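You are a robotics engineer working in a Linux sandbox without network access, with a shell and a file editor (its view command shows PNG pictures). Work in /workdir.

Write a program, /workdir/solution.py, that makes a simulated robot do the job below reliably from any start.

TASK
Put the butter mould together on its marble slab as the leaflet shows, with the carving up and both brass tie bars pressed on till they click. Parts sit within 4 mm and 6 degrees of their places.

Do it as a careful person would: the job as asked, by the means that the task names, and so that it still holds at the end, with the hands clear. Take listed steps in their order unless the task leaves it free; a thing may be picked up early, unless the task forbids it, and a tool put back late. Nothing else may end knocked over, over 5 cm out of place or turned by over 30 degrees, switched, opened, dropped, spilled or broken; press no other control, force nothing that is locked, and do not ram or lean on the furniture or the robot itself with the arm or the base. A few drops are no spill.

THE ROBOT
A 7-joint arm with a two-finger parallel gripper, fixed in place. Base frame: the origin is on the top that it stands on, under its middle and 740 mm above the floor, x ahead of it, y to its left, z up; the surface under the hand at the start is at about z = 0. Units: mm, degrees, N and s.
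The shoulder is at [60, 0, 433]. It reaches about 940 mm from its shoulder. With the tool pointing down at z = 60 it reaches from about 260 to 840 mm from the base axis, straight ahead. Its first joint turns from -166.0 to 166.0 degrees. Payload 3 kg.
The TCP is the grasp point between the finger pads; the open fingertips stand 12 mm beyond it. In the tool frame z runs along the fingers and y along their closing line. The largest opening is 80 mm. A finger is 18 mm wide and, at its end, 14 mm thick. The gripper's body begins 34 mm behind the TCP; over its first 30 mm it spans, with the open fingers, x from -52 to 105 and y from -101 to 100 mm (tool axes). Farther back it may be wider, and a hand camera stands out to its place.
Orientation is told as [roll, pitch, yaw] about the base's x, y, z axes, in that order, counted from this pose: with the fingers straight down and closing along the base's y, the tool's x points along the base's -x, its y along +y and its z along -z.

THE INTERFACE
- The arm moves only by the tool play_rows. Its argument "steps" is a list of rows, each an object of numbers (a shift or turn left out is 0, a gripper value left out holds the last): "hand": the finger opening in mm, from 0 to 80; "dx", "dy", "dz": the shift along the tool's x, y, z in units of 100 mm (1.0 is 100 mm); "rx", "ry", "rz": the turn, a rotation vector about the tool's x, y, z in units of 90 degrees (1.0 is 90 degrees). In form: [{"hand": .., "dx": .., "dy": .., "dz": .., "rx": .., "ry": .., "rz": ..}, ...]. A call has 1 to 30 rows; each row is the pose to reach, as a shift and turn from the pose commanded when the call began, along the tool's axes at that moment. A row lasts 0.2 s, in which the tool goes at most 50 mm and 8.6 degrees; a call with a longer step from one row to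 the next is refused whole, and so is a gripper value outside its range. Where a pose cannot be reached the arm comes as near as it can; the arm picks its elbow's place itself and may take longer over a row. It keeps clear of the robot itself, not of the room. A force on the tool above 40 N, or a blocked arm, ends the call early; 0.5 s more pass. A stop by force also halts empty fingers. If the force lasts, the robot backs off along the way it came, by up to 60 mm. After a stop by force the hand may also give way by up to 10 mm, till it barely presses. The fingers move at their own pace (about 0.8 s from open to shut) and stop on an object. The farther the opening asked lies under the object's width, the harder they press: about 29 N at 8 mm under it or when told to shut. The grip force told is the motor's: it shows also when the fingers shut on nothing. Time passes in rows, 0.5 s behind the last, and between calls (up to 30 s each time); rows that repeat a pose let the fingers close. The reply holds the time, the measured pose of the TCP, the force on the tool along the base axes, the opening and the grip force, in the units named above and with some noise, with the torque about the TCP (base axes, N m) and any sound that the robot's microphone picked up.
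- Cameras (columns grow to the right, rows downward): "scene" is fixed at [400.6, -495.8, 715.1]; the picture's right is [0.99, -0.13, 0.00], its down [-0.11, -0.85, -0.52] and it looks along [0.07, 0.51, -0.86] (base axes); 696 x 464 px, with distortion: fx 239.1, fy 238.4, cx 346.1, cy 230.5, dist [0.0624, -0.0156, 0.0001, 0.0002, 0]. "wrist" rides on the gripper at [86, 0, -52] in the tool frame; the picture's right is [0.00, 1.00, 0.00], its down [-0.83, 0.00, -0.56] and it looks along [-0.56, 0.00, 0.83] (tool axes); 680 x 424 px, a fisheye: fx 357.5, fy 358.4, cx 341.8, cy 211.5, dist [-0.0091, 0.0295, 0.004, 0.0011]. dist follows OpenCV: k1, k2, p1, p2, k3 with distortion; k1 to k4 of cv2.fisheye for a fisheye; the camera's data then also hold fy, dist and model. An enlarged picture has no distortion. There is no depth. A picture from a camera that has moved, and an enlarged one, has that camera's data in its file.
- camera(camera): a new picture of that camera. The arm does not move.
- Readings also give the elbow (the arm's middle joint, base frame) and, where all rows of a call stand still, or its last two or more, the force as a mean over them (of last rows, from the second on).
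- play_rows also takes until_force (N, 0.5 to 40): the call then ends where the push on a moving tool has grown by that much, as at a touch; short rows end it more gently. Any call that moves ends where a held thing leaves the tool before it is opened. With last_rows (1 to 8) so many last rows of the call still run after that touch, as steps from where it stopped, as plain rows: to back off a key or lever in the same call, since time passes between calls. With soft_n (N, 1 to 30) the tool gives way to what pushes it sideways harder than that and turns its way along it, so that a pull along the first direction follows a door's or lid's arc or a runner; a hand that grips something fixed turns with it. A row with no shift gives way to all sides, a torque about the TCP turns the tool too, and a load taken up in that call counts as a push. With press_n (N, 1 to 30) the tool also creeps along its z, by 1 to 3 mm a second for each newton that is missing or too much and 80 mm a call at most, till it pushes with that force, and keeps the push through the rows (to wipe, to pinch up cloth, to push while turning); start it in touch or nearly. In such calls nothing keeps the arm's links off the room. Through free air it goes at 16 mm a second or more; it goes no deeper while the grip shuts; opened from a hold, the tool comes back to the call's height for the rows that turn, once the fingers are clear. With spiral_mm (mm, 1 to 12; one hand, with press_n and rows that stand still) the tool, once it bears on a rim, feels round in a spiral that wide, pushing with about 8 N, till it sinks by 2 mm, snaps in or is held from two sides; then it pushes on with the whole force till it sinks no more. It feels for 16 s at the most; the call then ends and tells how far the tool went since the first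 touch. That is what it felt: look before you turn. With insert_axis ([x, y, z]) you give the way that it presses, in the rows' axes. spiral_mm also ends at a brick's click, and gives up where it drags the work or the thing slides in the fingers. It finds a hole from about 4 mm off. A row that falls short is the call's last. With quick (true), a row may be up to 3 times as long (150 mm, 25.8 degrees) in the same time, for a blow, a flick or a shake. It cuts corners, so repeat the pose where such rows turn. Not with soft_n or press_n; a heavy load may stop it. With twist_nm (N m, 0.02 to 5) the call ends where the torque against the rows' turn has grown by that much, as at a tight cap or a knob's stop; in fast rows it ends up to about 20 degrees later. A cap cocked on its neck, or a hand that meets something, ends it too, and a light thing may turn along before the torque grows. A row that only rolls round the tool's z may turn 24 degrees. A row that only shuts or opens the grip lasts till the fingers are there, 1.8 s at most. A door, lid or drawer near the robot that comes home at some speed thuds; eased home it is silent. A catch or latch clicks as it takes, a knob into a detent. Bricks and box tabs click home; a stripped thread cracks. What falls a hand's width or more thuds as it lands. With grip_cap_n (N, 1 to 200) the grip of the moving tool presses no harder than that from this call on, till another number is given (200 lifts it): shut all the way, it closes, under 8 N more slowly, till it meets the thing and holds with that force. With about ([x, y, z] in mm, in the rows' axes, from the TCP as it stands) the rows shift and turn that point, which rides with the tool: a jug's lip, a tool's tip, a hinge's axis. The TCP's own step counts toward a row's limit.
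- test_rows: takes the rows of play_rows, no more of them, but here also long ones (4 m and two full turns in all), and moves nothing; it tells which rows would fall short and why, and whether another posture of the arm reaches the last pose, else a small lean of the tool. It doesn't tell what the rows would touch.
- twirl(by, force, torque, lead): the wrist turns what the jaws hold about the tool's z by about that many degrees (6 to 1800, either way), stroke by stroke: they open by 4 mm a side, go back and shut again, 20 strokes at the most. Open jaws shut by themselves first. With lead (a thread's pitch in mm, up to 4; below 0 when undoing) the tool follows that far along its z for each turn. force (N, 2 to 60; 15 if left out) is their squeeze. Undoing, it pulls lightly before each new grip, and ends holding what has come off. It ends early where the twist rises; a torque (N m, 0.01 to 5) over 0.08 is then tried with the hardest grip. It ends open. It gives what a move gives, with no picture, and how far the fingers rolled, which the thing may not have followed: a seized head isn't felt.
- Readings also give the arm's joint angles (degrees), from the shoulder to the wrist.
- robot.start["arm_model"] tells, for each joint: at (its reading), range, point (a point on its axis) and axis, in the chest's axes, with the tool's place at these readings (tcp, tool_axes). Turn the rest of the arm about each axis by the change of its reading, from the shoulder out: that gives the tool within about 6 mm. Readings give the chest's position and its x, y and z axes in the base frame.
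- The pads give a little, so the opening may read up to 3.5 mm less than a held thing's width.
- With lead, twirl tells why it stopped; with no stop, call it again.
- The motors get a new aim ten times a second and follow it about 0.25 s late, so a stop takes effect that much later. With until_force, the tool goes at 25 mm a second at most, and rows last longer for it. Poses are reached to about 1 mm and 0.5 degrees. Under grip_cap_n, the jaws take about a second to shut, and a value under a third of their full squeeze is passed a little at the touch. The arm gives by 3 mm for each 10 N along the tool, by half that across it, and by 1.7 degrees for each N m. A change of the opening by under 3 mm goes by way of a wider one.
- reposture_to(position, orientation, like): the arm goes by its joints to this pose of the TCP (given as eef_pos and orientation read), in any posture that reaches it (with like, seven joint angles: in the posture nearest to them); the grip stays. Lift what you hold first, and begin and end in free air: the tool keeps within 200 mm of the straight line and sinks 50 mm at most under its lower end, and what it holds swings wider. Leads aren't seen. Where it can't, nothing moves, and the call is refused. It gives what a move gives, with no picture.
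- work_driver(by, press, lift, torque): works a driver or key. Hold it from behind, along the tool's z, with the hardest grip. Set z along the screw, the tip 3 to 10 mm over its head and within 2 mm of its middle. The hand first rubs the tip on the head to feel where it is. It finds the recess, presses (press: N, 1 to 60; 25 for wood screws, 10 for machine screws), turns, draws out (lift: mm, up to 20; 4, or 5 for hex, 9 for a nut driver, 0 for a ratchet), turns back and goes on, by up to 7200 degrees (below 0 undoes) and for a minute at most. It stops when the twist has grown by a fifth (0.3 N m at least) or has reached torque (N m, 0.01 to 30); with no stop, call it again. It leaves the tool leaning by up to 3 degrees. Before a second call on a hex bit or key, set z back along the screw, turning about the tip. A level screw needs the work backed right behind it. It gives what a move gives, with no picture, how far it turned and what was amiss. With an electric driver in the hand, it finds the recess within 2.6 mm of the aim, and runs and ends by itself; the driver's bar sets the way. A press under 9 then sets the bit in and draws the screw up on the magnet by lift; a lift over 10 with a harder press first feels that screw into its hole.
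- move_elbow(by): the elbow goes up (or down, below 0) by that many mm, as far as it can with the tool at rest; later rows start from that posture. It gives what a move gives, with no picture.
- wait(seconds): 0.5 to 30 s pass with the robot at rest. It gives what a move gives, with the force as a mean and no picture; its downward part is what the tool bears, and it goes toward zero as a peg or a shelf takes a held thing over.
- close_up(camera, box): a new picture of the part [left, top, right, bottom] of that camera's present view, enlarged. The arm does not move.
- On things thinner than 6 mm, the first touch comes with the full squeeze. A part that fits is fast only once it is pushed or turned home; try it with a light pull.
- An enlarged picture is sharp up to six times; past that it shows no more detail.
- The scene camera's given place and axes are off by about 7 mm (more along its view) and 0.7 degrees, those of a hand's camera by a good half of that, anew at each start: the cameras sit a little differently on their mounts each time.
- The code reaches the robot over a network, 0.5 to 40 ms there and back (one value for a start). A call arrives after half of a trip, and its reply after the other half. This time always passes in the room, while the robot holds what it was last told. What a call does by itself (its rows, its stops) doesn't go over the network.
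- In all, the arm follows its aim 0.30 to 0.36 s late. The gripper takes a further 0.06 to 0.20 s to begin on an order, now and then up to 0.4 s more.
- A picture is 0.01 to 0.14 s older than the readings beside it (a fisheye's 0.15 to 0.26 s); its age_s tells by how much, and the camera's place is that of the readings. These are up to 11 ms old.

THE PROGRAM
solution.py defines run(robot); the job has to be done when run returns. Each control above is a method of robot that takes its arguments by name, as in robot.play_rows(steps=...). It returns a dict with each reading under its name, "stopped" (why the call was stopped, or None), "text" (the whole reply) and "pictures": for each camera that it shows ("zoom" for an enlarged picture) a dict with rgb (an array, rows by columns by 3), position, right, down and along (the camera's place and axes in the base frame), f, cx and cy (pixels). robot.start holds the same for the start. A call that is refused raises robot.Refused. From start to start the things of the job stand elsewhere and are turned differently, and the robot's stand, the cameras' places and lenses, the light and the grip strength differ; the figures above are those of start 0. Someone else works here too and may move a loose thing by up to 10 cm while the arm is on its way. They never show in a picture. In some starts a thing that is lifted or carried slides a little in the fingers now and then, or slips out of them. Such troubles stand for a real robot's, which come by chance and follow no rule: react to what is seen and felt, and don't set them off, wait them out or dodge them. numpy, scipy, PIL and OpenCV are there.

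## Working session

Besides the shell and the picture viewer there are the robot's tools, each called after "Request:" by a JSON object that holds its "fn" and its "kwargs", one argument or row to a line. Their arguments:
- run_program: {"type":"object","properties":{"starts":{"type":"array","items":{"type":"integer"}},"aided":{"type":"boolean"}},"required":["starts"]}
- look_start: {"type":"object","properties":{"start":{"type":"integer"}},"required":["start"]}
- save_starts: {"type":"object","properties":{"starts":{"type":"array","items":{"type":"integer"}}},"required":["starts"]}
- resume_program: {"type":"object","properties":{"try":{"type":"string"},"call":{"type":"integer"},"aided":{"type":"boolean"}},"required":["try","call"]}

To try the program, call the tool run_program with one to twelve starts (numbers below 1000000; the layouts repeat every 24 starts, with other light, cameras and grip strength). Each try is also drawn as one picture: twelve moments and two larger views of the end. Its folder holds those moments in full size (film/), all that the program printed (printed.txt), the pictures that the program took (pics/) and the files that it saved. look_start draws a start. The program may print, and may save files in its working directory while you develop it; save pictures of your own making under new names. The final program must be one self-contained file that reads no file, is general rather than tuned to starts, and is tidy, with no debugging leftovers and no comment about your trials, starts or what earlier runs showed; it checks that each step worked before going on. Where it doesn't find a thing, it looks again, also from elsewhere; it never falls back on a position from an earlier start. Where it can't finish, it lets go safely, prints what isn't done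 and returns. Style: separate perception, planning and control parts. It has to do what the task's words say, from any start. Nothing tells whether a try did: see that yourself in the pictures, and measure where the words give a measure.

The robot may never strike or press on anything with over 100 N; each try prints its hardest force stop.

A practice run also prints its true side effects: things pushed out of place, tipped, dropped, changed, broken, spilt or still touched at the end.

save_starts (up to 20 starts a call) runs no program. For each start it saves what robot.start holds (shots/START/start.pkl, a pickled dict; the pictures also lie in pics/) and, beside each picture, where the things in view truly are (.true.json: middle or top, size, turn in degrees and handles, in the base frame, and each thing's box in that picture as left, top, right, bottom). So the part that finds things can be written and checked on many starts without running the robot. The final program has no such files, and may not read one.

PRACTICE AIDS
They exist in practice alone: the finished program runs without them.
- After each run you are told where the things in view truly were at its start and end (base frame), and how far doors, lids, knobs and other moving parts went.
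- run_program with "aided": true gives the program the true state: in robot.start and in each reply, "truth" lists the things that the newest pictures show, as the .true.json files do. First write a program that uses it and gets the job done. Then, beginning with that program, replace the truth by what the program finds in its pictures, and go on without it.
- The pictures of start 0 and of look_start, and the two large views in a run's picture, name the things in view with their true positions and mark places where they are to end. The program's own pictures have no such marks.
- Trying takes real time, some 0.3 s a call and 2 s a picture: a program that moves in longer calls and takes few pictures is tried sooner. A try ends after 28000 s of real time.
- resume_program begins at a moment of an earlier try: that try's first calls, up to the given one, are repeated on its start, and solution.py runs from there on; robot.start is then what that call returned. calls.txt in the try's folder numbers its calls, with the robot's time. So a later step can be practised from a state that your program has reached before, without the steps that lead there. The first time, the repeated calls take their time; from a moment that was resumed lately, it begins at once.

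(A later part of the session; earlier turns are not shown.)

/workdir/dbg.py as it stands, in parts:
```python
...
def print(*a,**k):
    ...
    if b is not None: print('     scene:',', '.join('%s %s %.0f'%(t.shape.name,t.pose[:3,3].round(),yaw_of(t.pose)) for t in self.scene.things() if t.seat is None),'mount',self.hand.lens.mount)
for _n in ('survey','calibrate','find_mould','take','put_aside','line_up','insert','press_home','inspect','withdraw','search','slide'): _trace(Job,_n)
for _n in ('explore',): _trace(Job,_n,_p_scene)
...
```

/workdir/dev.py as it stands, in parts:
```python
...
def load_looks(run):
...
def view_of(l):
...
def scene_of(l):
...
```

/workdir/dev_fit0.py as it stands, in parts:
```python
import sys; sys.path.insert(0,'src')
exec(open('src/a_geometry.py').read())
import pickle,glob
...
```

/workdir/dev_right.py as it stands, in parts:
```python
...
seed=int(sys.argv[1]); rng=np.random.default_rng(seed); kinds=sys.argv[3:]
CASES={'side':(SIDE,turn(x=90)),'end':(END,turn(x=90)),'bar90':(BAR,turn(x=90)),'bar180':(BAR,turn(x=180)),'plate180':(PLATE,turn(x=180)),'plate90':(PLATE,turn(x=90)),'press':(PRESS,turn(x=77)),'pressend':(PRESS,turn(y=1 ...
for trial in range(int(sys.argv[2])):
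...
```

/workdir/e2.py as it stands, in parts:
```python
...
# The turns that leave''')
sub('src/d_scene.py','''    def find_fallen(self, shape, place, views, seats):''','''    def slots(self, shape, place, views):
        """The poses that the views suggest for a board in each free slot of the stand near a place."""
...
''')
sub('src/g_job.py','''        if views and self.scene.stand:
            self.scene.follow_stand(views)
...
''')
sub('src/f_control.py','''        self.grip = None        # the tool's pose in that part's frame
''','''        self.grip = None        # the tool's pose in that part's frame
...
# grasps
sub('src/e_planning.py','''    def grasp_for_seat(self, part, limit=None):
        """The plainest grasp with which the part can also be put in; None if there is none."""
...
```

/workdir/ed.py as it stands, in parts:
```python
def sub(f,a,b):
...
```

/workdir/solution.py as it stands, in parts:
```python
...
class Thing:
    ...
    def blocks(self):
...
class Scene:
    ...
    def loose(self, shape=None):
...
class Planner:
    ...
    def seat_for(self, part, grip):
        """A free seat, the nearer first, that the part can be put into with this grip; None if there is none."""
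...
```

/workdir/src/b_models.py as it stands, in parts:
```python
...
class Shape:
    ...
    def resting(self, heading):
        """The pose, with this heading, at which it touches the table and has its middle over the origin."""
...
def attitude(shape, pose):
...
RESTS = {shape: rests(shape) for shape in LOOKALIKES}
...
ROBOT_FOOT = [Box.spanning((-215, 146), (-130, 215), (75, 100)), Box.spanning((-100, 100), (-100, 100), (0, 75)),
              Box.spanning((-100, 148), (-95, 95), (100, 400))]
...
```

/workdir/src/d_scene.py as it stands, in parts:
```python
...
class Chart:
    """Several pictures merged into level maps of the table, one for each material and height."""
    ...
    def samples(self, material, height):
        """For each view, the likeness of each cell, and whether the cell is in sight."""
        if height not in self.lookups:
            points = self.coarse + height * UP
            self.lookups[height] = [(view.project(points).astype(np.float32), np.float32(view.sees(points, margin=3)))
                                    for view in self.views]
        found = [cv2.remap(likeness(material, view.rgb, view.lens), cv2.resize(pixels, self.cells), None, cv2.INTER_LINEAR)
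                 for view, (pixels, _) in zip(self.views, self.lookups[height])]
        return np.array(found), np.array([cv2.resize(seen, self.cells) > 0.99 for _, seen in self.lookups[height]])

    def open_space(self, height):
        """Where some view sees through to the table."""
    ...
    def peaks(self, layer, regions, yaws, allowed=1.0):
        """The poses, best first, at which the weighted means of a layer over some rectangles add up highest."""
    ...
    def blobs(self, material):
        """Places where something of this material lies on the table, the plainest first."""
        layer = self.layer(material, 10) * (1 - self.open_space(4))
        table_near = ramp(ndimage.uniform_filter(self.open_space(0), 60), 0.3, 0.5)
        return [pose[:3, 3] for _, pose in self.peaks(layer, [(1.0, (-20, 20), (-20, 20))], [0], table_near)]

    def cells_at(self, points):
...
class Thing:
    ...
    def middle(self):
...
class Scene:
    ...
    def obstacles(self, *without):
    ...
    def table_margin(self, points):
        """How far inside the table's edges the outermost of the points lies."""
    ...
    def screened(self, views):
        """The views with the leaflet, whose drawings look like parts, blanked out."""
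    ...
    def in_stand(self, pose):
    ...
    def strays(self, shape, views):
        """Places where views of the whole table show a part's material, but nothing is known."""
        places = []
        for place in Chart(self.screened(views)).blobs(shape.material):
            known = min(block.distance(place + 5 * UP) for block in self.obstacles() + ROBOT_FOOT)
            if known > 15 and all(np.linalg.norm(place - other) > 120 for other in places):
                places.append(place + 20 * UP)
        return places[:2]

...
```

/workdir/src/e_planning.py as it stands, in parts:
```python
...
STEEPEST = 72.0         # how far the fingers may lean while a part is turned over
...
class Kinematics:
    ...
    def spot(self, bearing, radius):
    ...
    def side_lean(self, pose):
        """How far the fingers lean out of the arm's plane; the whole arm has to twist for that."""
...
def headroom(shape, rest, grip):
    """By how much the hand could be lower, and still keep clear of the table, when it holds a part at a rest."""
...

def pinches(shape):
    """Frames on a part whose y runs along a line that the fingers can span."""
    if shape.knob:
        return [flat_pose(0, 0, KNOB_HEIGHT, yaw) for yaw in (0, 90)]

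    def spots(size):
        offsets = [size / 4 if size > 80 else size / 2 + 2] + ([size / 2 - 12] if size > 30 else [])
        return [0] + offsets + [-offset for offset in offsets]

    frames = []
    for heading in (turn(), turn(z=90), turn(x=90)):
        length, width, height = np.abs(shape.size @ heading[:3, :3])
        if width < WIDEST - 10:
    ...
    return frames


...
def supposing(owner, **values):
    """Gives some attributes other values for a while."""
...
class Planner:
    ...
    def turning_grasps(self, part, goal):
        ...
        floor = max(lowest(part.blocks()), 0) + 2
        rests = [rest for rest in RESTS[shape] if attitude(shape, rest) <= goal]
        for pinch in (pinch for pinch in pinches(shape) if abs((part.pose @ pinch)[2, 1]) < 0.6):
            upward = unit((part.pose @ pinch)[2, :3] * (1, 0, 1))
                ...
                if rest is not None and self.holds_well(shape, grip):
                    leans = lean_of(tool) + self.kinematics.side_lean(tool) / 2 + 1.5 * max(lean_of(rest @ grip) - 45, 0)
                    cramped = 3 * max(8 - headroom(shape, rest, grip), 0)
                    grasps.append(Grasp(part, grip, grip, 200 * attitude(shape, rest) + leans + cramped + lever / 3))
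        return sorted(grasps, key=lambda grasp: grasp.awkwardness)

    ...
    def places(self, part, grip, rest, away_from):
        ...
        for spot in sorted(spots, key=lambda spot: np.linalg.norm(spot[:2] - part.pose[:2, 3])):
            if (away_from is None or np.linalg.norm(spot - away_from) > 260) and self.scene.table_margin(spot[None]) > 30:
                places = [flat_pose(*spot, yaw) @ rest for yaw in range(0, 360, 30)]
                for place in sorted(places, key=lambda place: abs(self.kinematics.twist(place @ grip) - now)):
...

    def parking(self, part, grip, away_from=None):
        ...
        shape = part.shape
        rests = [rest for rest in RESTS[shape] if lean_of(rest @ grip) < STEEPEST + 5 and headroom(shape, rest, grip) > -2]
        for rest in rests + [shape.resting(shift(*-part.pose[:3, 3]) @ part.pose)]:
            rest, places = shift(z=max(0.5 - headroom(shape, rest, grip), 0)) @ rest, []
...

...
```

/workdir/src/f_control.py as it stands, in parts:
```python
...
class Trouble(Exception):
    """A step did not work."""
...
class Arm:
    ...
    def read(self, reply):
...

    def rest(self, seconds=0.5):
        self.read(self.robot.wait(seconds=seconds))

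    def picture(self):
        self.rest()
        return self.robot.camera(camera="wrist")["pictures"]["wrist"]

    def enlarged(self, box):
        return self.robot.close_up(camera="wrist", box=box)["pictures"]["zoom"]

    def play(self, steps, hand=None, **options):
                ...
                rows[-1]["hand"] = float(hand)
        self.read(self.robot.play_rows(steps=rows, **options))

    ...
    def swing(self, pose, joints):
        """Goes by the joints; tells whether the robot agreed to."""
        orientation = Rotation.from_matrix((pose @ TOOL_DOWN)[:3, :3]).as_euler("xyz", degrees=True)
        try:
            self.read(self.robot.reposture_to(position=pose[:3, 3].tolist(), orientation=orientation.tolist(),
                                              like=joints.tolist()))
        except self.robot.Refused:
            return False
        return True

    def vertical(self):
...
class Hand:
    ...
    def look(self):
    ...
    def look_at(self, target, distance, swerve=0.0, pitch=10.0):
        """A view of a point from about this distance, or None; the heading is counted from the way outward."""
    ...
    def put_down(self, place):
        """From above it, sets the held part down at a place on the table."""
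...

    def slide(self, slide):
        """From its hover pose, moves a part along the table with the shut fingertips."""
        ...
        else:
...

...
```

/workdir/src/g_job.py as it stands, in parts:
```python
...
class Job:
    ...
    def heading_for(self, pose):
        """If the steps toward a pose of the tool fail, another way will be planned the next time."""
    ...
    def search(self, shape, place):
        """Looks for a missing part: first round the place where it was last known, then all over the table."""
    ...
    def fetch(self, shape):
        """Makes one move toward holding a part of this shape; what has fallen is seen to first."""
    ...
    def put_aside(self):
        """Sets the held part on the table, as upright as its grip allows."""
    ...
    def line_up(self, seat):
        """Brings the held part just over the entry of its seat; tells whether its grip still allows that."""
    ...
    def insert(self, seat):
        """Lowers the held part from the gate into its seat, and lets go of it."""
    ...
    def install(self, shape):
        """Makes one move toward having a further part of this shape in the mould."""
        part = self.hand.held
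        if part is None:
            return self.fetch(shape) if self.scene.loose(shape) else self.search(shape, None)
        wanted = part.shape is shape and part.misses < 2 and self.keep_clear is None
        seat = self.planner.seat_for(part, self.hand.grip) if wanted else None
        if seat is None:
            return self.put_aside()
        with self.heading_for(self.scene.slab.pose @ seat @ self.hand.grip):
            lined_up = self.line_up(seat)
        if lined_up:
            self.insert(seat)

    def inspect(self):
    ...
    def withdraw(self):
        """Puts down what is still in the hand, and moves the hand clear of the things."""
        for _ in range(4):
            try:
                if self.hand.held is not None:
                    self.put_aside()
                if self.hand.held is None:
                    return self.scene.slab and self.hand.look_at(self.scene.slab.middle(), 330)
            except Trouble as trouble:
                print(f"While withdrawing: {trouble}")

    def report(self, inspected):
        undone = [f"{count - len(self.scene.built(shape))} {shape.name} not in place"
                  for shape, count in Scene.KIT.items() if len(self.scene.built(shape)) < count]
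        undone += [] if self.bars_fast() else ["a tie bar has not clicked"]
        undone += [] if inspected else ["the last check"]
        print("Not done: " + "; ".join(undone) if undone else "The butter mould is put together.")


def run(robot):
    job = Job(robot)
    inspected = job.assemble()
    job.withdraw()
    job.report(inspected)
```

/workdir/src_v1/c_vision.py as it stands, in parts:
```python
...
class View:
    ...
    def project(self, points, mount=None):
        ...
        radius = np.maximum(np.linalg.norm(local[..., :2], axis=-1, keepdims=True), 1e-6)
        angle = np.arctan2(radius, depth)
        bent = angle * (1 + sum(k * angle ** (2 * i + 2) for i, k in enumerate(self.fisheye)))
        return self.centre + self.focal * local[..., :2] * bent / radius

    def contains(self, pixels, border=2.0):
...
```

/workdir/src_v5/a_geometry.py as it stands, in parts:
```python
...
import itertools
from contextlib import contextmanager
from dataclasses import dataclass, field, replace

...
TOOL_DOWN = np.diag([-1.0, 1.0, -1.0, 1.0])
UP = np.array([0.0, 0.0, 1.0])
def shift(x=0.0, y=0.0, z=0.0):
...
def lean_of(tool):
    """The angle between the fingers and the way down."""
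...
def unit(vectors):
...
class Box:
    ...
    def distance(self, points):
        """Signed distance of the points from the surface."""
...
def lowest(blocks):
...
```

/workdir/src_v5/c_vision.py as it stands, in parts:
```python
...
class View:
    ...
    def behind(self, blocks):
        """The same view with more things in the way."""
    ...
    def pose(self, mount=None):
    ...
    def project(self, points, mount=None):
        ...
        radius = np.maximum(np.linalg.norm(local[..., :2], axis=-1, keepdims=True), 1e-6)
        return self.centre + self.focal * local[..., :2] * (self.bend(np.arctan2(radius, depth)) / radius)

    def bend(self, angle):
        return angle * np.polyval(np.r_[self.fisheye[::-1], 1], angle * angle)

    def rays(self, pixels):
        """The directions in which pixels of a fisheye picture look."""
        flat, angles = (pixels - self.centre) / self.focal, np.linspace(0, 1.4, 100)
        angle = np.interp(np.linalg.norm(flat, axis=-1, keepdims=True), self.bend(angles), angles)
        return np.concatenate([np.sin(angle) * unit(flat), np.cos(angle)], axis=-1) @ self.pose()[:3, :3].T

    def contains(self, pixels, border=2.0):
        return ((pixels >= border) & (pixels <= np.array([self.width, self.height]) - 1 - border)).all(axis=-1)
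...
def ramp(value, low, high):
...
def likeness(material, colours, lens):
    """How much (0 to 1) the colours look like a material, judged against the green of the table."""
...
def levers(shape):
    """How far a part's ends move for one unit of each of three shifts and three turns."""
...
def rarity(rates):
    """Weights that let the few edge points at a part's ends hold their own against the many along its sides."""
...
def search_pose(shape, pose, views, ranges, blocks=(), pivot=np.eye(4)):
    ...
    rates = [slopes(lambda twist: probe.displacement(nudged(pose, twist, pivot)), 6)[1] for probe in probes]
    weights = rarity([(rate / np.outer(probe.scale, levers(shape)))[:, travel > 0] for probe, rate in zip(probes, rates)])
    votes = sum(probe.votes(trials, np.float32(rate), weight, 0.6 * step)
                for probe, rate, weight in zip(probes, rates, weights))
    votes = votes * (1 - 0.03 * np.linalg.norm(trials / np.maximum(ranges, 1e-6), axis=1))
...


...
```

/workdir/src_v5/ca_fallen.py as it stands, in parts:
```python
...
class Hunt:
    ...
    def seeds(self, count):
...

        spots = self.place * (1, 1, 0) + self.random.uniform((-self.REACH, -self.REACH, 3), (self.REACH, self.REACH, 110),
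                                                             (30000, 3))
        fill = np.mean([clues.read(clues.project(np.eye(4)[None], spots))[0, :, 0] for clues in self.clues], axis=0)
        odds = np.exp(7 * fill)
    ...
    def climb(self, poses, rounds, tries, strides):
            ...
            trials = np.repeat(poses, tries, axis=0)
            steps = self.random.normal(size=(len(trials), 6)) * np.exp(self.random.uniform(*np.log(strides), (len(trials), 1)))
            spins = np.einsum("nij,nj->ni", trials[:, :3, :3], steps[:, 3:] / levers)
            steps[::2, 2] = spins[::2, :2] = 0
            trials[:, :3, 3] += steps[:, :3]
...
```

View /workdir/v/a.png

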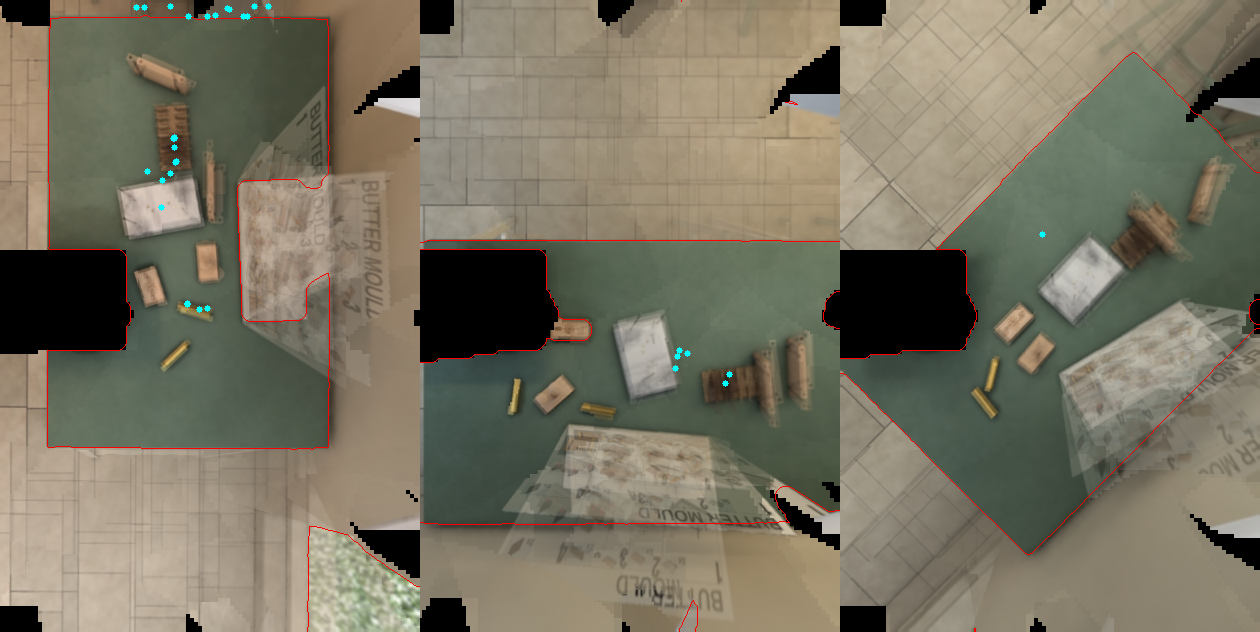

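```bash
cd /workdir && export OMP_NUM_THREADS=1 OPENBLAS_NUM_THREADS=1; cat > t17.py <<'E'
from dev import *
ok=bad=extra=0
for run in sys.argv[1:]:
    L=load_looks(run); l=[x for x in L if 'sight' in x['by']][0]; sc,_=scene_of(l); views=[view_of(x) for x in L[:10]]
    for v in views: v.lens=view_of(l).lens
    out=[]
    for part in list(sc.parts):
        if sc.in_stand(part.pose): continue
        with supposing(sc,parts=[p for p in sc.parts if p is not part]):
            ps=sc.strays(part.shape,views)
        d=[np.linalg.norm((p-part.middle())[:2]) for p in ps]
        hit=[i for i,x in enumerate(d) if x<100]
        ok+=bool(hit) and hit[0]==0; bad+=not hit; extra+=len(ps)-len(hit)
        if not hit or hit[0]: out.append('%s %s'%(part.shape.name,np.round(d)))
    print(run,out,flush=True)
print(ok,bad,extra)
E
python3 t17.py runs/028_start5* runs/028_start6[23] > /tmp/a.txt &
sleep 3; cat > e3.py <<'E'
from ed import sub
sub('src/d_scene.py','''        layer = self.layer(material, 10) * (1 - self.open_space(4))
        table_near = ramp(ndimage.uniform_filter(self.open_space(0), 60), 0.3, 0.5)
        return [pose[:3, 3] for _, pose in self.peaks(layer, [(1.0, (-20, 20), (-20, 20))], [0], table_near)]
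''','''        patches, _ = ndimage.label(self.open_space(0) > 0.5)
        top = np.uint8(patches == np.bincount(patches[patches > 0], minlength=2).argmax())
        top = ndimage.minimum_filter(cv2.fillConvexPoly(top, cv2.convexHull(cv2.findNonZero(top)), 1), 9)
        layer = self.layer(material, 10) * (1 - self.open_space(4)) * top
        return [pose[:3, 3] for _, pose in self.peaks(layer, [(1.0, (-15, 15), (-15, 15))], [0])]
''')
sub('src/d_scene.py','''        for place in Chart(self.screened(views)).blobs(shape.material):
            known = min(block.distance(place + 5 * UP) for block in self.obstacles() + ROBOT_FOOT)
''','''        for place in Chart([view.behind(self.obstacles()) for view in views]).blobs(shape.material):
            known = min(block.distance(place + 5 * UP) for block in self.obstacles() + ROBOT_FOOT)
''')
E
python3 e3.py; python3 t17.py runs/028_start5* runs/028_start6[23] > /tmp/b.txt; wait; cat /tmp/a.txt /tmp/b.txt
```

```text
runs/028_start50 []
runs/028_start51 ['side board []', 'side board []', 'butter press []']
runs/028_start58 ['side board []', 'side board []']
runs/028_start62 ['butter press []']
runs/028_start63 ['side board [593.  27.]']
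20 6 4
runs/028_start50 []
runs/028_start51 []
runs/028_start58 []
runs/028_start62 []
runs/028_start63 []
27 0 0
```

```bash
cd /workdir && export OMP_NUM_THREADS=1 OPENBLAS_NUM_THREADS=1; cat > e4.py <<'E'
from ed import sub
sub('src/e_planning.py','''        rests = [rest for rest in RESTS[shape] if attitude(shape, rest) <= goal]
''','''        rests = [rest for rest in RESTS[shape] + [present_rest(part)] if attitude(shape, rest) <= goal]
''')
sub('src/e_planning.py','''        for rest in rests + [shape.resting(shift(*-part.pose[:3, 3]) @ part.pose)]:''','''        for rest in rests + [present_rest(part)]:''')
sub('src/e_planning.py','''def pinches(shape):''','''def present_rest(part):
    """How a part would rest on the table if it kept its tilt."""
    return part.shape.resting(shift(*-part.pose[:3, 3]) @ part.pose)


def pinches(shape):''')
E
python3 e4.py; sed -i "s/'press':(PRESS,turn(x=77))/'press':(PRESS,turn(x=103))/; s/turn(y=120))/turn(y=126))/" dev_right.py; (timeout 500 python3 dev_right.py 11 10 press > /tmp/r0.txt 2>&1 &  timeout 500 python3 dev_right.py 12 10 pressend > /tmp/r1.txt 2>&1; wait); cat /tmp/r0.txt /tmp/r1.txt
```

```text
press L3 r638 room 27: [1>1 a2] [53>49 a0] OK 2s
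press L3 r677 room 46: [1>1 a2] [53>49 a0] OK 1s
press L3 r611 room 27: [1>1 a2] [53>49 a0] OK 2s
press L12 r294 room 29: [1>1 a2] [53>49 a0] OK 2s
press L14 r276 room 16: [1>1 a2] [53>49 a0] OK 2s
press L19 r246 room 24: [1>1 a2] [53>49 a0] OK 1s
press L11 r297 room 27: [1>1 a2] [53>49 a0] OK 2s
press L0 r345 room 24: [53>49 a0] OK 1s
press L17 r437 room 13: push90 [2>2 a2] [53>49 a0] OK 20s
press L0 r330 room 36: [3>3 a2] [53>49 a0] OK 1s
pressend L14 r248 room 47: [30>30 a2] [30>30 a2] [30>30 a2] [30>30 a2] [30>30 a2] [30>30 a2] [30>30 a2] !!LOOP 51s
pressend L6 r216 room 50: push120 !!STUCK 26s
pressend L20 r261 room 11: blocker [10>10 a0] blocker [0>0 a0] blocker [0>0 a0] blocker [0>0 a0] blocker [0>0 a0] blocker [0>0 a0] blocker [0>0 a0] !!LOOP 61s
pressend L11 r300 room 42: !!STUCK 3s
pressend L13 r404 room 25: push30 [30>30 a2] [30>30 a2] [30>30 a2] [30>30 a2] [30>30 a2] [30>30 a2] !!LOOP 54s
pressend L17 r441 room 41: push59 !!STUCK 11s
pressend L11 r229 room 2: push90 !!STUCK 21s
pressend L16 r344 room 45: blocker [0>0 a0] push29 !!STUCK 15s
pressend L10 r377 room 34: push29 !!STUCK 9s
pressend L2 r400 room 26: push29 !!STUCK 7s
```

```bash
cd /workdir && cat > e5.py <<'E'
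from ed import sub
sub('src/a_geometry.py','from contextlib import contextmanager\n','from contextlib import contextmanager, suppress\n')
sub('src/f_control.py','''    def rest(self, seconds=0.5):
        self.read(self.robot.wait(seconds=seconds))

    def picture(self):
        self.rest()
        return self.robot.camera(camera="wrist")["pictures"]["wrist"]

    def enlarged(self, box):
        return self.robot.close_up(camera="wrist", box=box)["pictures"]["zoom"]
''','''    def ask(self, control, **arguments):
        try:
            return control(**arguments)
        except self.robot.Refused as refusal:
            raise Trouble(f"the robot refused: {refusal}") from None

    def rest(self):
        self.read(self.ask(self.robot.wait, seconds=0.5))

    def picture(self):
        """A picture of the hand's camera, taken once the arm has come to rest."""
        self.rest()
        return self.ask(self.robot.camera, camera="wrist")["pictures"]["wrist"]

    def enlarged(self, box):
        return self.ask(self.robot.close_up, camera="wrist", box=box)["pictures"]["zoom"]
''')
sub('src/f_control.py','self.read(self.robot.play_rows(steps=rows, **options))','self.read(self.ask(self.robot.play_rows, steps=rows, **options))')
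sub('src/f_control.py','''        """Goes by the joints; tells whether the robot agreed to."""
        orientation = Rotation.from_matrix((pose @ TOOL_DOWN)[:3, :3]).as_euler("xyz", degrees=True)
        try:
            self.read(self.robot.reposture_to(position=pose[:3, 3].tolist(), orientation=orientation.tolist(),
                                              like=joints.tolist()))
        except self.robot.Refused:
            return False
        return True
''','''        """Goes by the joints, if the robot finds a way."""
        orientation = Rotation.from_matrix((pose @ TOOL_DOWN)[:3, :3]).as_euler("xyz", degrees=True)
        with suppress(self.robot.Refused):
            self.read(self.robot.reposture_to(position=pose[:3, 3].tolist(), orientation=orientation.tolist(),
                                              like=joints.tolist()))
''')
sub('src/g_job.py','''        part = self.hand.held
        if part is None:
            return self.fetch(shape) if self.scene.loose(shape) else self.search(shape, None)
        wanted = part.shape is shape and part.misses < 2 and self.keep_clear is None
        seat = self.planner.seat_for(part, self.hand.grip) if wanted else None
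        if seat is None:
            return self.put_aside()
        with self.heading_for(self.scene.slab.pose @ seat @ self.hand.grip):
            lined_up = self.line_up(seat)
        if lined_up:
            self.insert(seat)
''','''        if self.hand.held is not None:
            self.deliver(shape)
        elif self.scene.loose(shape):
            self.fetch(shape)
        else:
            self.search(shape, None)

    def deliver(self, shape):
        """Builds the held part in, if it has this shape and is held well for that; else sets it aside."""
        part = self.hand.held
        wanted = part.shape is shape and part.misses < 2 and self.keep_clear is None
        seat = self.planner.seat_for(part, self.hand.grip) if wanted else None
        if seat is None:
            self.put_aside()
            return
        with self.heading_for(self.scene.slab.pose @ seat @ self.hand.grip):
            lined_up = self.line_up(seat)
        if lined_up:
            self.insert(seat)
''')
sub('src/g_job.py','''        for _ in range(4):
            try:
                if self.hand.held is not None:
                    self.put_aside()
                if self.hand.held is None:
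                    return self.scene.slab and self.hand.look_at(self.scene.slab.middle(), 330)
            except Trouble as trouble:
                print(f"While withdrawing: {trouble}")
''','''        for release in [self.put_aside] * 3 + [self.hand.put_down_here]:
            with suppress(Trouble):
                if self.hand.held is not None:
                    release()
        with suppress(Trouble):
            if self.scene.slab is not None:
                self.hand.look_at(self.scene.slab.middle(), 330)
''')
sub('src/f_control.py','''    def slide(self, slide):''','''    def put_down_here(self):
        """Sets the held part on whatever is under it."""
        self.put_down(shift(z=-lowest(self.held.blocks())) @ self.held.pose)

    def slide(self, slide):''')
E
python3 e5.py; ./build.sh; awk 'length>120 {print FILENAME": "FNR": "length}' src/*.py; python3 -m pyflakes solution.py 2>&1 | head; python3 - <<'E'
import re,ast
s=open('/workdir/solution.py').read(); t=ast.parse(s)
names=[n.name for n in ast.walk(t) if isinstance(n,(ast.FunctionDef,ast.ClassDef))]+[x.id for n in ast.walk(t) if isinstance(n,ast.Assign) for tt in n.targets for x in ast.walk(tt) if isinstance(x,ast.Name) and x.id.isupper()]
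print([n for n in set(names) if len(re.findall(r'\b'+n+r'\b',s))<2 and not n.startswith('__')])
E
grep -n "" solution.py | awk -F: 'length($0)>0' | grep -n "====" | head -20
```

```text
2649 solution.py
src/c_vision.py: 257: 122
src/ca_fallen.py: 144: 122
src/ca_fallen.py: 161: 127
src/d_scene.py: 29: 123
src/e_planning.py: 404: 121
src/e_planning.py: 488: 122
src/e_planning.py: 500: 123
python3.13: No module named pyflakes
['rays', 'run']
16:16:# ======================================================================================
18:18:# ======================================================================================
167:167:# ======================================================================================
169:169:# ======================================================================================
358:358:# ======================================================================================
360:360:# ======================================================================================
687:687:# ======================================================================================
689:689:# ======================================================================================
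879:879:# ======================================================================================
881:881:# ======================================================================================
1369:1369:# ======================================================================================
1371:1371:# ======================================================================================
2005:2005:# ======================================================================================
2007:2007:# ======================================================================================
2337:2337:# ======================================================================================
2339:2339:# ======================================================================================
```

```bash
cd /workdir && cat > e6.py <<'E'
from ed import sub
sub('src/c_vision.py','''    def rays(self, pixels):
        """The directions in which pixels of a fisheye picture look."""
        flat, angles = (pixels - self.centre) / self.focal, np.linspace(0, 1.4, 100)
        angle = np.interp(np.linalg.norm(flat, axis=-1, keepdims=True), self.bend(angles), angles)
        return np.concatenate([np.sin(angle) * unit(flat), np.cos(angle)], axis=-1) @ self.pose()[:3, :3].T

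''','')
sub('src/c_vision.py','''        return self.centre + self.focal * local[..., :2] * (self.bend(np.arctan2(radius, depth)) / radius)

    def bend(self, angle):
        return angle * np.polyval(np.r_[self.fisheye[::-1], 1], angle * angle)
''','''        angle = np.arctan2(radius, depth)
        bent = angle * np.polyval(np.r_[self.fisheye[::-1], 1], angle * angle)
        return self.centre + self.focal * local[..., :2] * (bent / radius)
''')
sub('src/c_vision.py','''    weights = rarity([(rate / np.outer(probe.scale, levers(shape)))[:, travel > 0] for probe, rate in zip(probes, rates)])
''','''    weights = rarity([(rate / np.outer(probe.scale, levers(shape)))[:, travel > 0]
                      for probe, rate in zip(probes, rates)])
''')
sub('src/ca_fallen.py','''        spots = self.place * (1, 1, 0) + self.random.uniform((-self.REACH, -self.REACH, 3), (self.REACH, self.REACH, 110),
                                                             (30000, 3))
''','''        low, high = (-self.REACH, -self.REACH, 3), (self.REACH, self.REACH, 110)
        spots = self.place * (1, 1, 0) + self.random.uniform(low, high, (count, 3))
''')
sub('src/ca_fallen.py','''            steps = self.random.normal(size=(len(trials), 6)) * np.exp(self.random.uniform(*np.log(strides), (len(trials), 1)))
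''','''            steps = self.random.normal(size=(len(trials), 6))
            steps *= np.exp(self.random.uniform(*np.log(strides), (len(trials), 1)))
''')
sub('src/d_scene.py','''        found = [cv2.remap(likeness(material, view.rgb, view.lens), cv2.resize(pixels, self.cells), None, cv2.INTER_LINEAR)
                 for view, (pixels, _) in zip(self.views, self.lookups[height])]
''','''        found = [cv2.remap(likeness(material, view.rgb, view.lens), cv2.resize(pixels, self.cells), None,
                           cv2.INTER_LINEAR) for view, (pixels, _) in zip(self.views, self.lookups[height])]
''')
sub('src/e_planning.py','''                    leans = lean_of(tool) + self.kinematics.side_lean(tool) / 2 + 1.5 * max(lean_of(rest @ grip) - 45, 0)
                    cramped = 3 * max(8 - headroom(shape, rest, grip), 0)
''','''                    leans = lean_of(tool) + self.kinematics.side_lean(tool) / 2
                    cramped = 3 * max(8 - headroom(shape, rest, grip), 0) + 1.5 * max(lean_of(rest @ grip) - 45, 0)
''')
sub('src/e_planning.py','''            if (away_from is None or np.linalg.norm(spot - away_from) > 260) and self.scene.table_margin(spot[None]) > 30:
''','''            apart = away_from is None or np.linalg.norm(spot - away_from) > 260
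            if apart and self.scene.table_margin(spot[None]) > 30:
''')
sub('src/e_planning.py','''        rests = [rest for rest in RESTS[shape] if lean_of(rest @ grip) < STEEPEST + 5 and headroom(shape, rest, grip) > -2]
''','''        rests = [rest for rest in RESTS[shape]
                 if lean_of(rest @ grip) < STEEPEST + 5 and headroom(shape, rest, grip) > -2]
''')
E
python3 e6.py; sed -i "s/'inspect','withdraw'/'inspect','look_round','withdraw'/" dbg.py; ./build.sh dbg.py drop.py; awk 'length>120 {print FILENAME": "FNR": "length}' src/*.py
```

```text
2799 solution.py
```

Request:
{"fn": "run_program", "kwargs": {
  "starts": [58,62,50,70,48,49,52,53,54,55,56,57],
  "aided": true
}}

```text
start 58: the program ran to its end; ended at 1047 s after 518 calls; force stops 0; side effects: none; picture: runs/029_start58/film.png
truly, at the start (base frame, mm): marble slab middle [224.0, 322.0, 43.0], turned -170.0 degrees; carved plate middle [195.0, 87.0, 8.0], turned -72.0 degrees; grooved side board middle [373.0, 370.0, 26.0], turned -90.0 degrees; dark end board middle [263.0, 502.0, 32.0], turned -85.0 degrees; grooved side board middle [221.0, 702.0, 26.0], turned 157.0 degrees; dark end board middle [267.0, 458.0, 32.0], turned -85.0 degrees; butter press middle [362.0, 158.0, 37.0], turned -86.0 degrees; brass tie bar middle [324.0, 15.0, 8.0], turned 75.0 degrees; brass tie bar middle [269.0, -120.0, 8.0], turned -46.0 degrees; board stand middle [260.0, 530.0, 9.0], turned -85.0 degrees
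truly, at the end (base frame, mm): marble slab middle [224.0, 321.0, 43.0], turned -169.0 degrees; carved plate middle [223.0, 321.0, 32.0], turned 11.0 degrees; grooved side board middle [216.0, 359.0, 50.0], turned -169.0 degrees; dark end board middle [164.0, 309.0, 50.0], turned -169.0 degrees; grooved side board middle [231.0, 282.0, 50.0], turned 11.0 degrees; dark end board middle [282.0, 331.0, 50.0], turned -168.0 degrees; butter press middle [224.0, 320.0, 77.0], turned 10.0 degrees; brass tie bar middle [150.0, 307.0, 84.0], turned -169.0 degrees; brass tie bar middle [297.0, 335.0, 84.0], turned 11.0 degrees; board stand middle [260.0, 530.0, 9.0], turned -85.0 degrees; butter mould leaflet middle [555.0, 192.0, 133.0], turned -88.0 degrees
The butter mould is put together.
END calls 518 t 1046.6 cpu 298

start 62: the program ran to its end; ended at 1732 s after 895 calls; force stops 0; side effects: none; picture: runs/029_start62/film.png
truly, at the start (base frame, mm): marble slab middle [416.0, -126.0, 43.0], turned -76.0 degrees; carved plate middle [196.0, -47.0, 8.0], turned 179.0 degrees; grooved side board middle [755.0, -196.0, 32.0], turned 97.0 degrees; dark end board middle [656.0, -209.0, 32.0], turned -173.0 degrees; grooved side board middle [851.0, -155.0, 26.0], turned 93.0 degrees; dark end board middle [612.0, -215.0, 32.0], turned -173.0 degrees; butter press middle [146.0, -241.0, 37.0], turned -139.0 degrees; brass tie bar middle [275.0, -285.0, 8.0], turned 80.0 degrees; brass tie bar middle [31.0, -247.0, 8.0], turned -7.0 degrees; butter mould leaflet middle [387.0, -443.0, 133.0], turned 175.0 degrees
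truly, at the end (base frame, mm): marble slab middle [416.0, -126.0, 43.0], turned -76.0 degrees; grooved side board middle [377.0, -135.0, 50.0], turned -76.0 degrees; dark end board middle [401.0, -68.0, 50.0], turned 103.0 degrees; grooved side board middle [453.0, -117.0, 50.0], turned 104.0 degrees; dark end board middle [428.0, -185.0, 50.0], turned 105.0 degrees; butter press middle [415.0, -127.0, 77.0], turned -77.0 degrees; brass tie bar middle [433.0, -199.0, 84.0], turned 104.0 degrees; brass tie bar middle [398.0, -53.0, 84.0], turned 104.0 degrees; butter mould leaflet middle [387.0, -443.0, 133.0], turned 175.0 degrees; board stand middle [681.0, -203.0, 9.0], turned -171.0 degrees
No end board was found so far.
No end board was found so far.
The butter mould is put together.
END calls 895 t 1732.0 cpu 291

start 50: the program ran to its end; ended at 854 s after 491 calls; force stops 0; side effects: none; picture: runs/029_start50/film.png
truly, at the start (base frame, mm): marble slab middle [242.0, 528.0, 43.0], turned -177.0 degrees; carved plate middle [135.0, 333.0, 8.0], turned -76.0 degrees; grooved side board middle [175.0, 815.0, 32.0], turned -178.0 degrees; dark end board middle [178.0, 715.0, 32.0], turned -88.0 degrees; grooved side board middle [177.0, 763.0, 32.0], turned -178.0 degrees; dark end board middle [180.0, 671.0, 32.0], turned -88.0 degrees; butter press middle [365.0, 210.0, 37.0], turned 167.0 degrees; brass tie bar middle [359.0, 339.0, 8.0], turned -108.0 degrees; brass tie bar middle [297.0, 103.0, 8.0], turned 119.0 degrees; butter mould leaflet middle [534.0, 486.0, 133.0], turned -87.0 degrees
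truly, at the end (base frame, mm): marble slab middle [242.0, 528.0, 43.0], turned -177.0 degrees; grooved side board middle [240.0, 567.0, 50.0], turned -177.0 degrees; dark end board middle [182.0, 524.0, 50.0], turned -178.0 degrees; grooved side board middle [243.0, 488.0, 50.0], turned 3.0 degrees; dark end board middle [302.0, 530.0, 50.0], turned -178.0 degrees; butter press middle [241.0, 528.0, 77.0], turned -178.0 degrees; brass tie bar middle [316.0, 531.0, 84.0], turned -178.0 degrees; brass tie bar middle [167.0, 524.0, 84.0], turned -177.0 degrees; butter mould leaflet middle [534.0, 486.0, 133.0], turned -87.0 degrees; board stand middle [177.0, 752.0, 9.0], turned -88.0 degrees
The butter mould is put together.
END calls 491 t 853.6 cpu 107

start 70: the program ran to its end; ended at 1404 s after 722 calls; force stops 0; side effects: none; picture: runs/029_start70/film.png
truly, at the start (base frame, mm): marble slab middle [461.0, 103.0, 43.0], turned -134.0 degrees; carved plate middle [265.0, -26.0, 8.0], turned -134.0 degrees; grooved side board middle [814.0, 360.0, 26.0], turned 73.0 degrees; dark end board middle [628.0, 214.0, 32.0], turned -136.0 degrees; grooved side board middle [663.0, 247.0, 32.0], turned 134.0 degrees; dark end board middle [597.0, 183.0, 32.0], turned -136.0 degrees; butter press middle [328.0, -118.0, 37.0], turned -130.0 degrees; brass tie bar middle [199.0, -181.0, 8.0], turned 167.0 degrees; brass tie bar middle [177.0, -264.0, 8.0], turned -142.0 degrees; butter mould leaflet middle [624.0, -153.0, 133.0], turned -149.0 degrees
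truly, at the end (base frame, mm): marble slab middle [461.0, 103.0, 43.0], turned -134.0 degrees; carved plate middle [462.0, 104.0, 32.0], turned -134.0 degrees; grooved side board middle [433.0, 131.0, 50.0], turned -134.0 degrees; dark end board middle [421.0, 60.0, 50.0], turned -134.0 degrees; grooved side board middle [490.0, 76.0, 50.0], turned 46.0 degrees; dark end board middle [504.0, 147.0, 50.0], turned 46.0 degrees; butter press middle [460.0, 104.0, 77.0], turned -134.0 degrees; brass tie bar middle [513.0, 158.0, 84.0], turned -134.0 degrees; brass tie bar middle [410.0, 49.0, 84.0], turned 46.0 degrees; board stand middle [648.0, 233.0, 9.0], turned -136.0 degrees; butter mould leaflet middle [628.0, -156.0, 133.0], turned -148.0 degrees
The butter mould is put together.
END calls 722 t 1404.1 cpu 250

start 48: the program ran to its end; ended at 1185 s after 613 calls; force stops 0; side effects: none; picture: runs/029_start48/film.png
truly, at the start (base frame, mm): marble slab middle [324.0, 112.0, 43.0], turned 135.0 degrees; carved plate middle [229.0, -33.0, 8.0], turned -141.0 degrees; grooved side board middle [574.0, 355.0, 32.0], turned 138.0 degrees; dark end board middle [507.0, 280.0, 32.0], turned -132.0 degrees; grooved side board middle [539.0, 316.0, 32.0], turned 138.0 degrees; dark end board middle [478.0, 247.0, 32.0], turned -132.0 degrees; butter press middle [386.0, -247.0, 37.0], turned 66.0 degrees; brass tie bar middle [180.0, -217.0, 8.0], turned -162.0 degrees; brass tie bar middle [108.0, -327.0, 8.0], turned 56.0 degrees; butter mould leaflet middle [627.0, -67.0, 133.0], turned -127.0 degrees; board stand middle [526.0, 301.0, 9.0], turned -132.0 degrees
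truly, at the end (base frame, mm): marble slab middle [322.0, 111.0, 43.0], turned 136.0 degrees; carved plate middle [323.0, 111.0, 32.0], turned -44.0 degrees; grooved side board middle [350.0, 139.0, 50.0], turned 136.0 degrees; dark end board middle [365.0, 68.0, 50.0], turned 135.0 degrees; grooved side board middle [295.0, 83.0, 50.0], turned 136.0 degrees; dark end board middle [279.0, 152.0, 50.0], turned 135.0 degrees; butter press middle [322.0, 110.0, 77.0], turned 136.0 degrees; brass tie bar middle [376.0, 59.0, 84.0], turned 136.0 degrees; brass tie bar middle [268.0, 163.0, 84.0], turned 135.0 degrees; board stand middle [522.0, 296.0, 9.0], turned -132.0 degrees; butter mould leaflet middle [627.0, -67.0, 133.0], turned -127.0 degrees
The butter mould is put together.
END calls 613 t 1185.3 cpu 161

start 49: the program ran to its end; ended at 2087 s after 1111 calls; force stops 4, the hardest at 40 N; side effects: none; picture: runs/029_start49/film.png
truly, at the start (base frame, mm): marble slab middle [250.0, 252.0, 43.0], turned -145.0 degrees; carved plate middle [216.0, 39.0, 8.0], turned -68.0 degrees; grooved side board middle [223.0, 685.0, 26.0], turned 0.0 degrees; dark end board middle [266.0, 463.0, 32.0], turned -87.0 degrees; grooved side board middle [465.0, 646.0, 26.0], turned 64.0 degrees; dark end board middle [268.0, 419.0, 32.0], turned -87.0 degrees; butter press middle [321.0, 38.0, 37.0], turned -100.0 degrees; brass tie bar middle [491.0, -26.0, 8.0], turned -62.0 degrees; brass tie bar middle [368.0, -87.0, 8.0], turned -145.0 degrees; board stand middle [265.0, 491.0, 9.0], turned -87.0 degrees; butter mould leaflet middle [537.0, 278.0, 133.0], turned -99.0 degrees
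truly, at the end (base frame, mm): marble slab middle [250.0, 252.0, 43.0], turned -145.0 degrees; carved plate middle [250.0, 251.0, 32.0], turned -144.0 degrees; grooved side board middle [227.0, 283.0, 50.0], turned -145.0 degrees; dark end board middle [299.0, 285.0, 50.0], turned 36.0 degrees; grooved side board middle [273.0, 219.0, 50.0], turned -145.0 degrees; dark end board middle [201.0, 215.0, 50.0], turned -144.0 degrees; butter press middle [251.0, 250.0, 77.0], turned -145.0 degrees; brass tie bar middle [311.0, 295.0, 84.0], turned 36.0 degrees; brass tie bar middle [188.0, 208.0, 84.0], turned -145.0 degrees; butter mould leaflet middle [537.0, 278.0, 133.0], turned -99.0 degrees; board stand middle [264.0, 499.0, 9.0], turned -87.0 degrees
The butter mould is put together.
END calls 1111 t 2086.7 cpu 363

start 52: the program ran to its end; ended at 1567 s after 797 calls; force stops 0; side effects: none; picture: runs/029_start52/film.png
truly, at the start (base frame, mm): marble slab middle [347.0, 88.0, 43.0], turned -67.0 degrees; carved plate middle [245.0, -92.0, 8.0], turned -42.0 degrees; grooved side board middle [594.0, 296.0, 32.0], turned 170.0 degrees; dark end board middle [577.0, 198.0, 32.0], turned -100.0 degrees; grooved side board middle [585.0, 245.0, 32.0], turned 170.0 degrees; dark end board middle [569.0, 154.0, 32.0], turned -100.0 degrees; butter press middle [216.0, -226.0, 37.0], turned 176.0 degrees; brass tie bar middle [306.0, -394.0, 8.0], turned -139.0 degrees; brass tie bar middle [19.0, -229.0, 8.0], turned -131.0 degrees; butter mould leaflet middle [616.0, -110.0, 133.0], turned -141.0 degrees
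truly, at the end (base frame, mm): marble slab middle [346.0, 88.0, 43.0], turned -67.0 degrees; carved plate middle [346.0, 88.0, 32.0], turned 114.0 degrees; grooved side board middle [310.0, 72.0, 50.0], turned 113.0 degrees; dark end board middle [369.0, 32.0, 50.0], turned -66.0 degrees; grooved side board middle [382.0, 103.0, 50.0], turned 113.0 degrees; dark end board middle [322.0, 142.0, 50.0], turned 114.0 degrees; butter press middle [345.0, 87.0, 77.0], turned -67.0 degrees; brass tie bar middle [317.0, 157.0, 84.0], turned -67.0 degrees; brass tie bar middle [376.0, 19.0, 84.0], turned -67.0 degrees; board stand middle [583.0, 226.0, 9.0], turned -100.0 degrees; butter mould leaflet middle [616.0, -110.0, 133.0], turned -141.0 degrees
The butter mould is put together.
END calls 797 t 1567.0 cpu 224

start 53: the program ran to its end; ended at 1036 s after 582 calls; force stops 0; side effects: none; picture: runs/029_start53/film.png
truly, at the start (base frame, mm): marble slab middle [417.0, 114.0, 43.0], turned 152.0 degrees; carved plate middle [255.0, 16.0, 8.0], turned -157.0 degrees; grooved side board middle [515.0, 331.0, 26.0], turned 31.0 degrees; dark end board middle [684.0, 163.0, 32.0], turned -123.0 degrees; grooved side board middle [725.0, 452.0, 26.0], turned 113.0 degrees; dark end board middle [660.0, 126.0, 32.0], turned -123.0 degrees; butter press middle [346.0, -146.0, 37.0], turned 13.0 degrees; brass tie bar middle [181.0, -170.0, 8.0], turned -67.0 degrees; brass tie bar middle [284.0, -264.0, 8.0], turned 55.0 degrees; board stand middle [700.0, 187.0, 9.0], turned -123.0 degrees
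truly, at the end (base frame, mm): marble slab middle [416.0, 114.0, 43.0], turned 152.0 degrees; carved plate middle [417.0, 113.0, 32.0], turned -28.0 degrees; grooved side board middle [398.0, 79.0, 50.0], turned -28.0 degrees; dark end board middle [364.0, 142.0, 50.0], turned 151.0 degrees; grooved side board middle [435.0, 148.0, 50.0], turned 152.0 degrees; dark end board middle [469.0, 84.0, 50.0], turned 151.0 degrees; butter press middle [416.0, 113.0, 77.0], turned 152.0 degrees; brass tie bar middle [482.0, 79.0, 84.0], turned 151.0 degrees; brass tie bar middle [350.0, 149.0, 84.0], turned 152.0 degrees; butter mould leaflet middle [590.0, -195.0, 133.0], turned -144.0 degrees; board stand middle [700.0, 186.0, 9.0], turned -123.0 degrees
The butter mould is put together.
END calls 582 t 1036.1 cpu 143

start 54: the program ran to its end; ended at 1292 s after 692 calls; force stops 1, the hardest at 40 N; side effects: none; picture: runs/029_start54/film.png
truly, at the start (base frame, mm): marble slab middle [347.0, -46.0, 43.0], turned -51.0 degrees; carved plate middle [371.0, -286.0, 8.0], turned -179.0 degrees; grooved side board middle [834.0, -289.0, 26.0], turned 145.0 degrees; dark end board middle [587.0, -270.0, 32.0], turned 158.0 degrees; grooved side board middle [790.0, -123.0, 26.0], turned -17.0 degrees; dark end board middle [547.0, -254.0, 32.0], turned 158.0 degrees; butter press middle [181.0, -265.0, 37.0], turned 148.0 degrees; brass tie bar middle [32.0, -175.0, 8.0], turned 164.0 degrees; brass tie bar middle [58.0, -345.0, 8.0], turned -133.0 degrees
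truly, at the end (base frame, mm): marble slab middle [347.0, -46.0, 43.0], turned -51.0 degrees; grooved side board middle [316.0, -71.0, 50.0], turned -51.0 degrees; dark end board middle [384.0, -94.0, 50.0], turned 128.0 degrees; grooved side board middle [378.0, -22.0, 50.0], turned 129.0 degrees; dark end board middle [309.0, 0.0, 50.0], turned 129.0 degrees; butter press middle [346.0, -47.0, 77.0], turned 129.0 degrees; brass tie bar middle [300.0, 12.0, 84.0], turned -51.0 degrees; brass tie bar middle [394.0, -105.0, 84.0], turned -51.0 degrees; board stand middle [614.0, -281.0, 9.0], turned 158.0 degrees
The butter mould is put together.
END calls 692 t 1292.0 cpu 194

start 55: the program ran to its end; ended at 1865 s after 975 calls; force stops 0; side effects: none; picture: runs/029_start55/film.png
truly, at the start (base frame, mm): marble slab middle [410.0, 144.0, 43.0], turned -36.0 degrees; carved plate middle [252.0, 30.0, 8.0], turned -116.0 degrees; grooved side board middle [839.0, 259.0, 26.0], turned 153.0 degrees; dark end board middle [581.0, 269.0, 32.0], turned -140.0 degrees; grooved side board middle [617.0, 300.0, 32.0], turned 130.0 degrees; dark end board middle [547.0, 241.0, 32.0], turned -140.0 degrees; butter press middle [372.0, -103.0, 37.0], turned -121.0 degrees; brass tie bar middle [277.0, -237.0, 8.0], turned -111.0 degrees; brass tie bar middle [97.0, -314.0, 8.0], turned -123.0 degrees; board stand middle [602.0, 287.0, 9.0], turned -140.0 degrees
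truly, at the end (base frame, mm): marble slab middle [409.0, 144.0, 43.0], turned -36.0 degrees; carved plate middle [409.0, 144.0, 32.0], turned -36.0 degrees; grooved side board middle [432.0, 176.0, 50.0], turned 144.0 degrees; dark end board middle [457.0, 109.0, 50.0], turned 144.0 degrees; grooved side board middle [386.0, 112.0, 50.0], turned -36.0 degrees; dark end board middle [360.0, 179.0, 50.0], turned 144.0 degrees; butter press middle [409.0, 143.0, 77.0], turned -36.0 degrees; brass tie bar middle [470.0, 100.0, 84.0], turned -36.0 degrees; brass tie bar middle [349.0, 189.0, 84.0], turned -36.0 degrees; board stand middle [604.0, 288.0, 9.0], turned -140.0 degrees; butter mould leaflet middle [652.0, -131.0, 133.0], turned -130.0 degrees
No end board was found so far.
No end board was found so far.
The butter mould is put together.
END calls 975 t 1865.3 cpu 311

start 56: the program ran to its end; ended at 1588 s after 828 calls; force stops 0; side effects: none; picture: runs/029_start56/film.png
truly, at the start (base frame, mm): marble slab middle [230.0, 491.0, 43.0], turned -89.0 degrees; carved plate middle [379.0, 367.0, 8.0], turned -95.0 degrees; grooved side board middle [236.0, 805.0, 32.0], turned -167.0 degrees; dark end board middle [259.0, 708.0, 32.0], turned -77.0 degrees; grooved side board middle [373.0, 596.0, 26.0], turned -105.0 degrees; dark end board middle [269.0, 665.0, 32.0], turned -77.0 degrees; butter press middle [349.0, 70.0, 37.0], turned -122.0 degrees; brass tie bar middle [461.0, 166.0, 8.0], turned 98.0 degrees; brass tie bar middle [204.0, 264.0, 8.0], turned 104.0 degrees; board stand middle [253.0, 735.0, 9.0], turned -77.0 degrees
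truly, at the end (base frame, mm): marble slab middle [230.0, 491.0, 43.0], turned -89.0 degrees; carved plate middle [230.0, 491.0, 32.0], turned -89.0 degrees; grooved side board middle [269.0, 492.0, 50.0], turned 91.0 degrees; dark end board middle [232.0, 431.0, 50.0], turned -88.0 degrees; grooved side board middle [191.0, 489.0, 50.0], turned -89.0 degrees; dark end board middle [230.0, 551.0, 50.0], turned -87.0 degrees; butter press middle [231.0, 491.0, 77.0], turned -89.0 degrees; brass tie bar middle [228.0, 566.0, 84.0], turned -88.0 degrees; brass tie bar middle [232.0, 416.0, 84.0], turned 92.0 degrees; board stand middle [256.0, 727.0, 9.0], turned -77.0 degrees; butter mould leaflet middle [557.0, 431.0, 133.0], turned -97.0 degrees
The butter mould is put together.
END calls 828 t 1588.0 cpu 277

start 57: the program ran to its end; ended at 915 s after 531 calls; force stops 0; side effects: none; picture: runs/029_start57/film.png
truly, at the start (base frame, mm): marble slab middle [407.0, 115.0, 43.0], turned -136.0 degrees; carved plate middle [334.0, -92.0, 8.0], turned -175.0 degrees; grooved side board middle [775.0, 316.0, 26.0], turned -56.0 degrees; dark end board middle [649.0, 184.0, 32.0], turned -114.0 degrees; grooved side board middle [551.0, 287.0, 26.0], turned -153.0 degrees; dark end board middle [630.0, 144.0, 32.0], turned -114.0 degrees; butter press middle [313.0, -278.0, 37.0], turned -154.0 degrees; brass tie bar middle [231.0, -188.0, 8.0], turned 143.0 degrees; brass tie bar middle [89.0, -252.0, 8.0], turned 39.0 degrees; board stand middle [660.0, 209.0, 9.0], turned -114.0 degrees; butter mould leaflet middle [614.0, -113.0, 133.0], turned -136.0 degrees
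truly, at the end (base frame, mm): marble slab middle [407.0, 115.0, 43.0], turned -136.0 degrees; carved plate middle [408.0, 115.0, 32.0], turned -136.0 degrees; grooved side board middle [434.0, 87.0, 50.0], turned 44.0 degrees; dark end board middle [451.0, 156.0, 50.0], turned 43.0 degrees; grooved side board middle [381.0, 143.0, 50.0], turned -136.0 degrees; dark end board middle [365.0, 73.0, 50.0], turned 43.0 degrees; butter press middle [407.0, 114.0, 77.0], turned -136.0 degrees; brass tie bar middle [461.0, 167.0, 84.0], turned -137.0 degrees; brass tie bar middle [353.0, 63.0, 84.0], turned -137.0 degrees; butter mould leaflet middle [614.0, -113.0, 133.0], turned -136.0 degrees; board stand middle [661.0, 211.0, 9.0], turned -115.0 degrees
The butter mould is put together.
END calls 531 t 915.1 cpu 96
```

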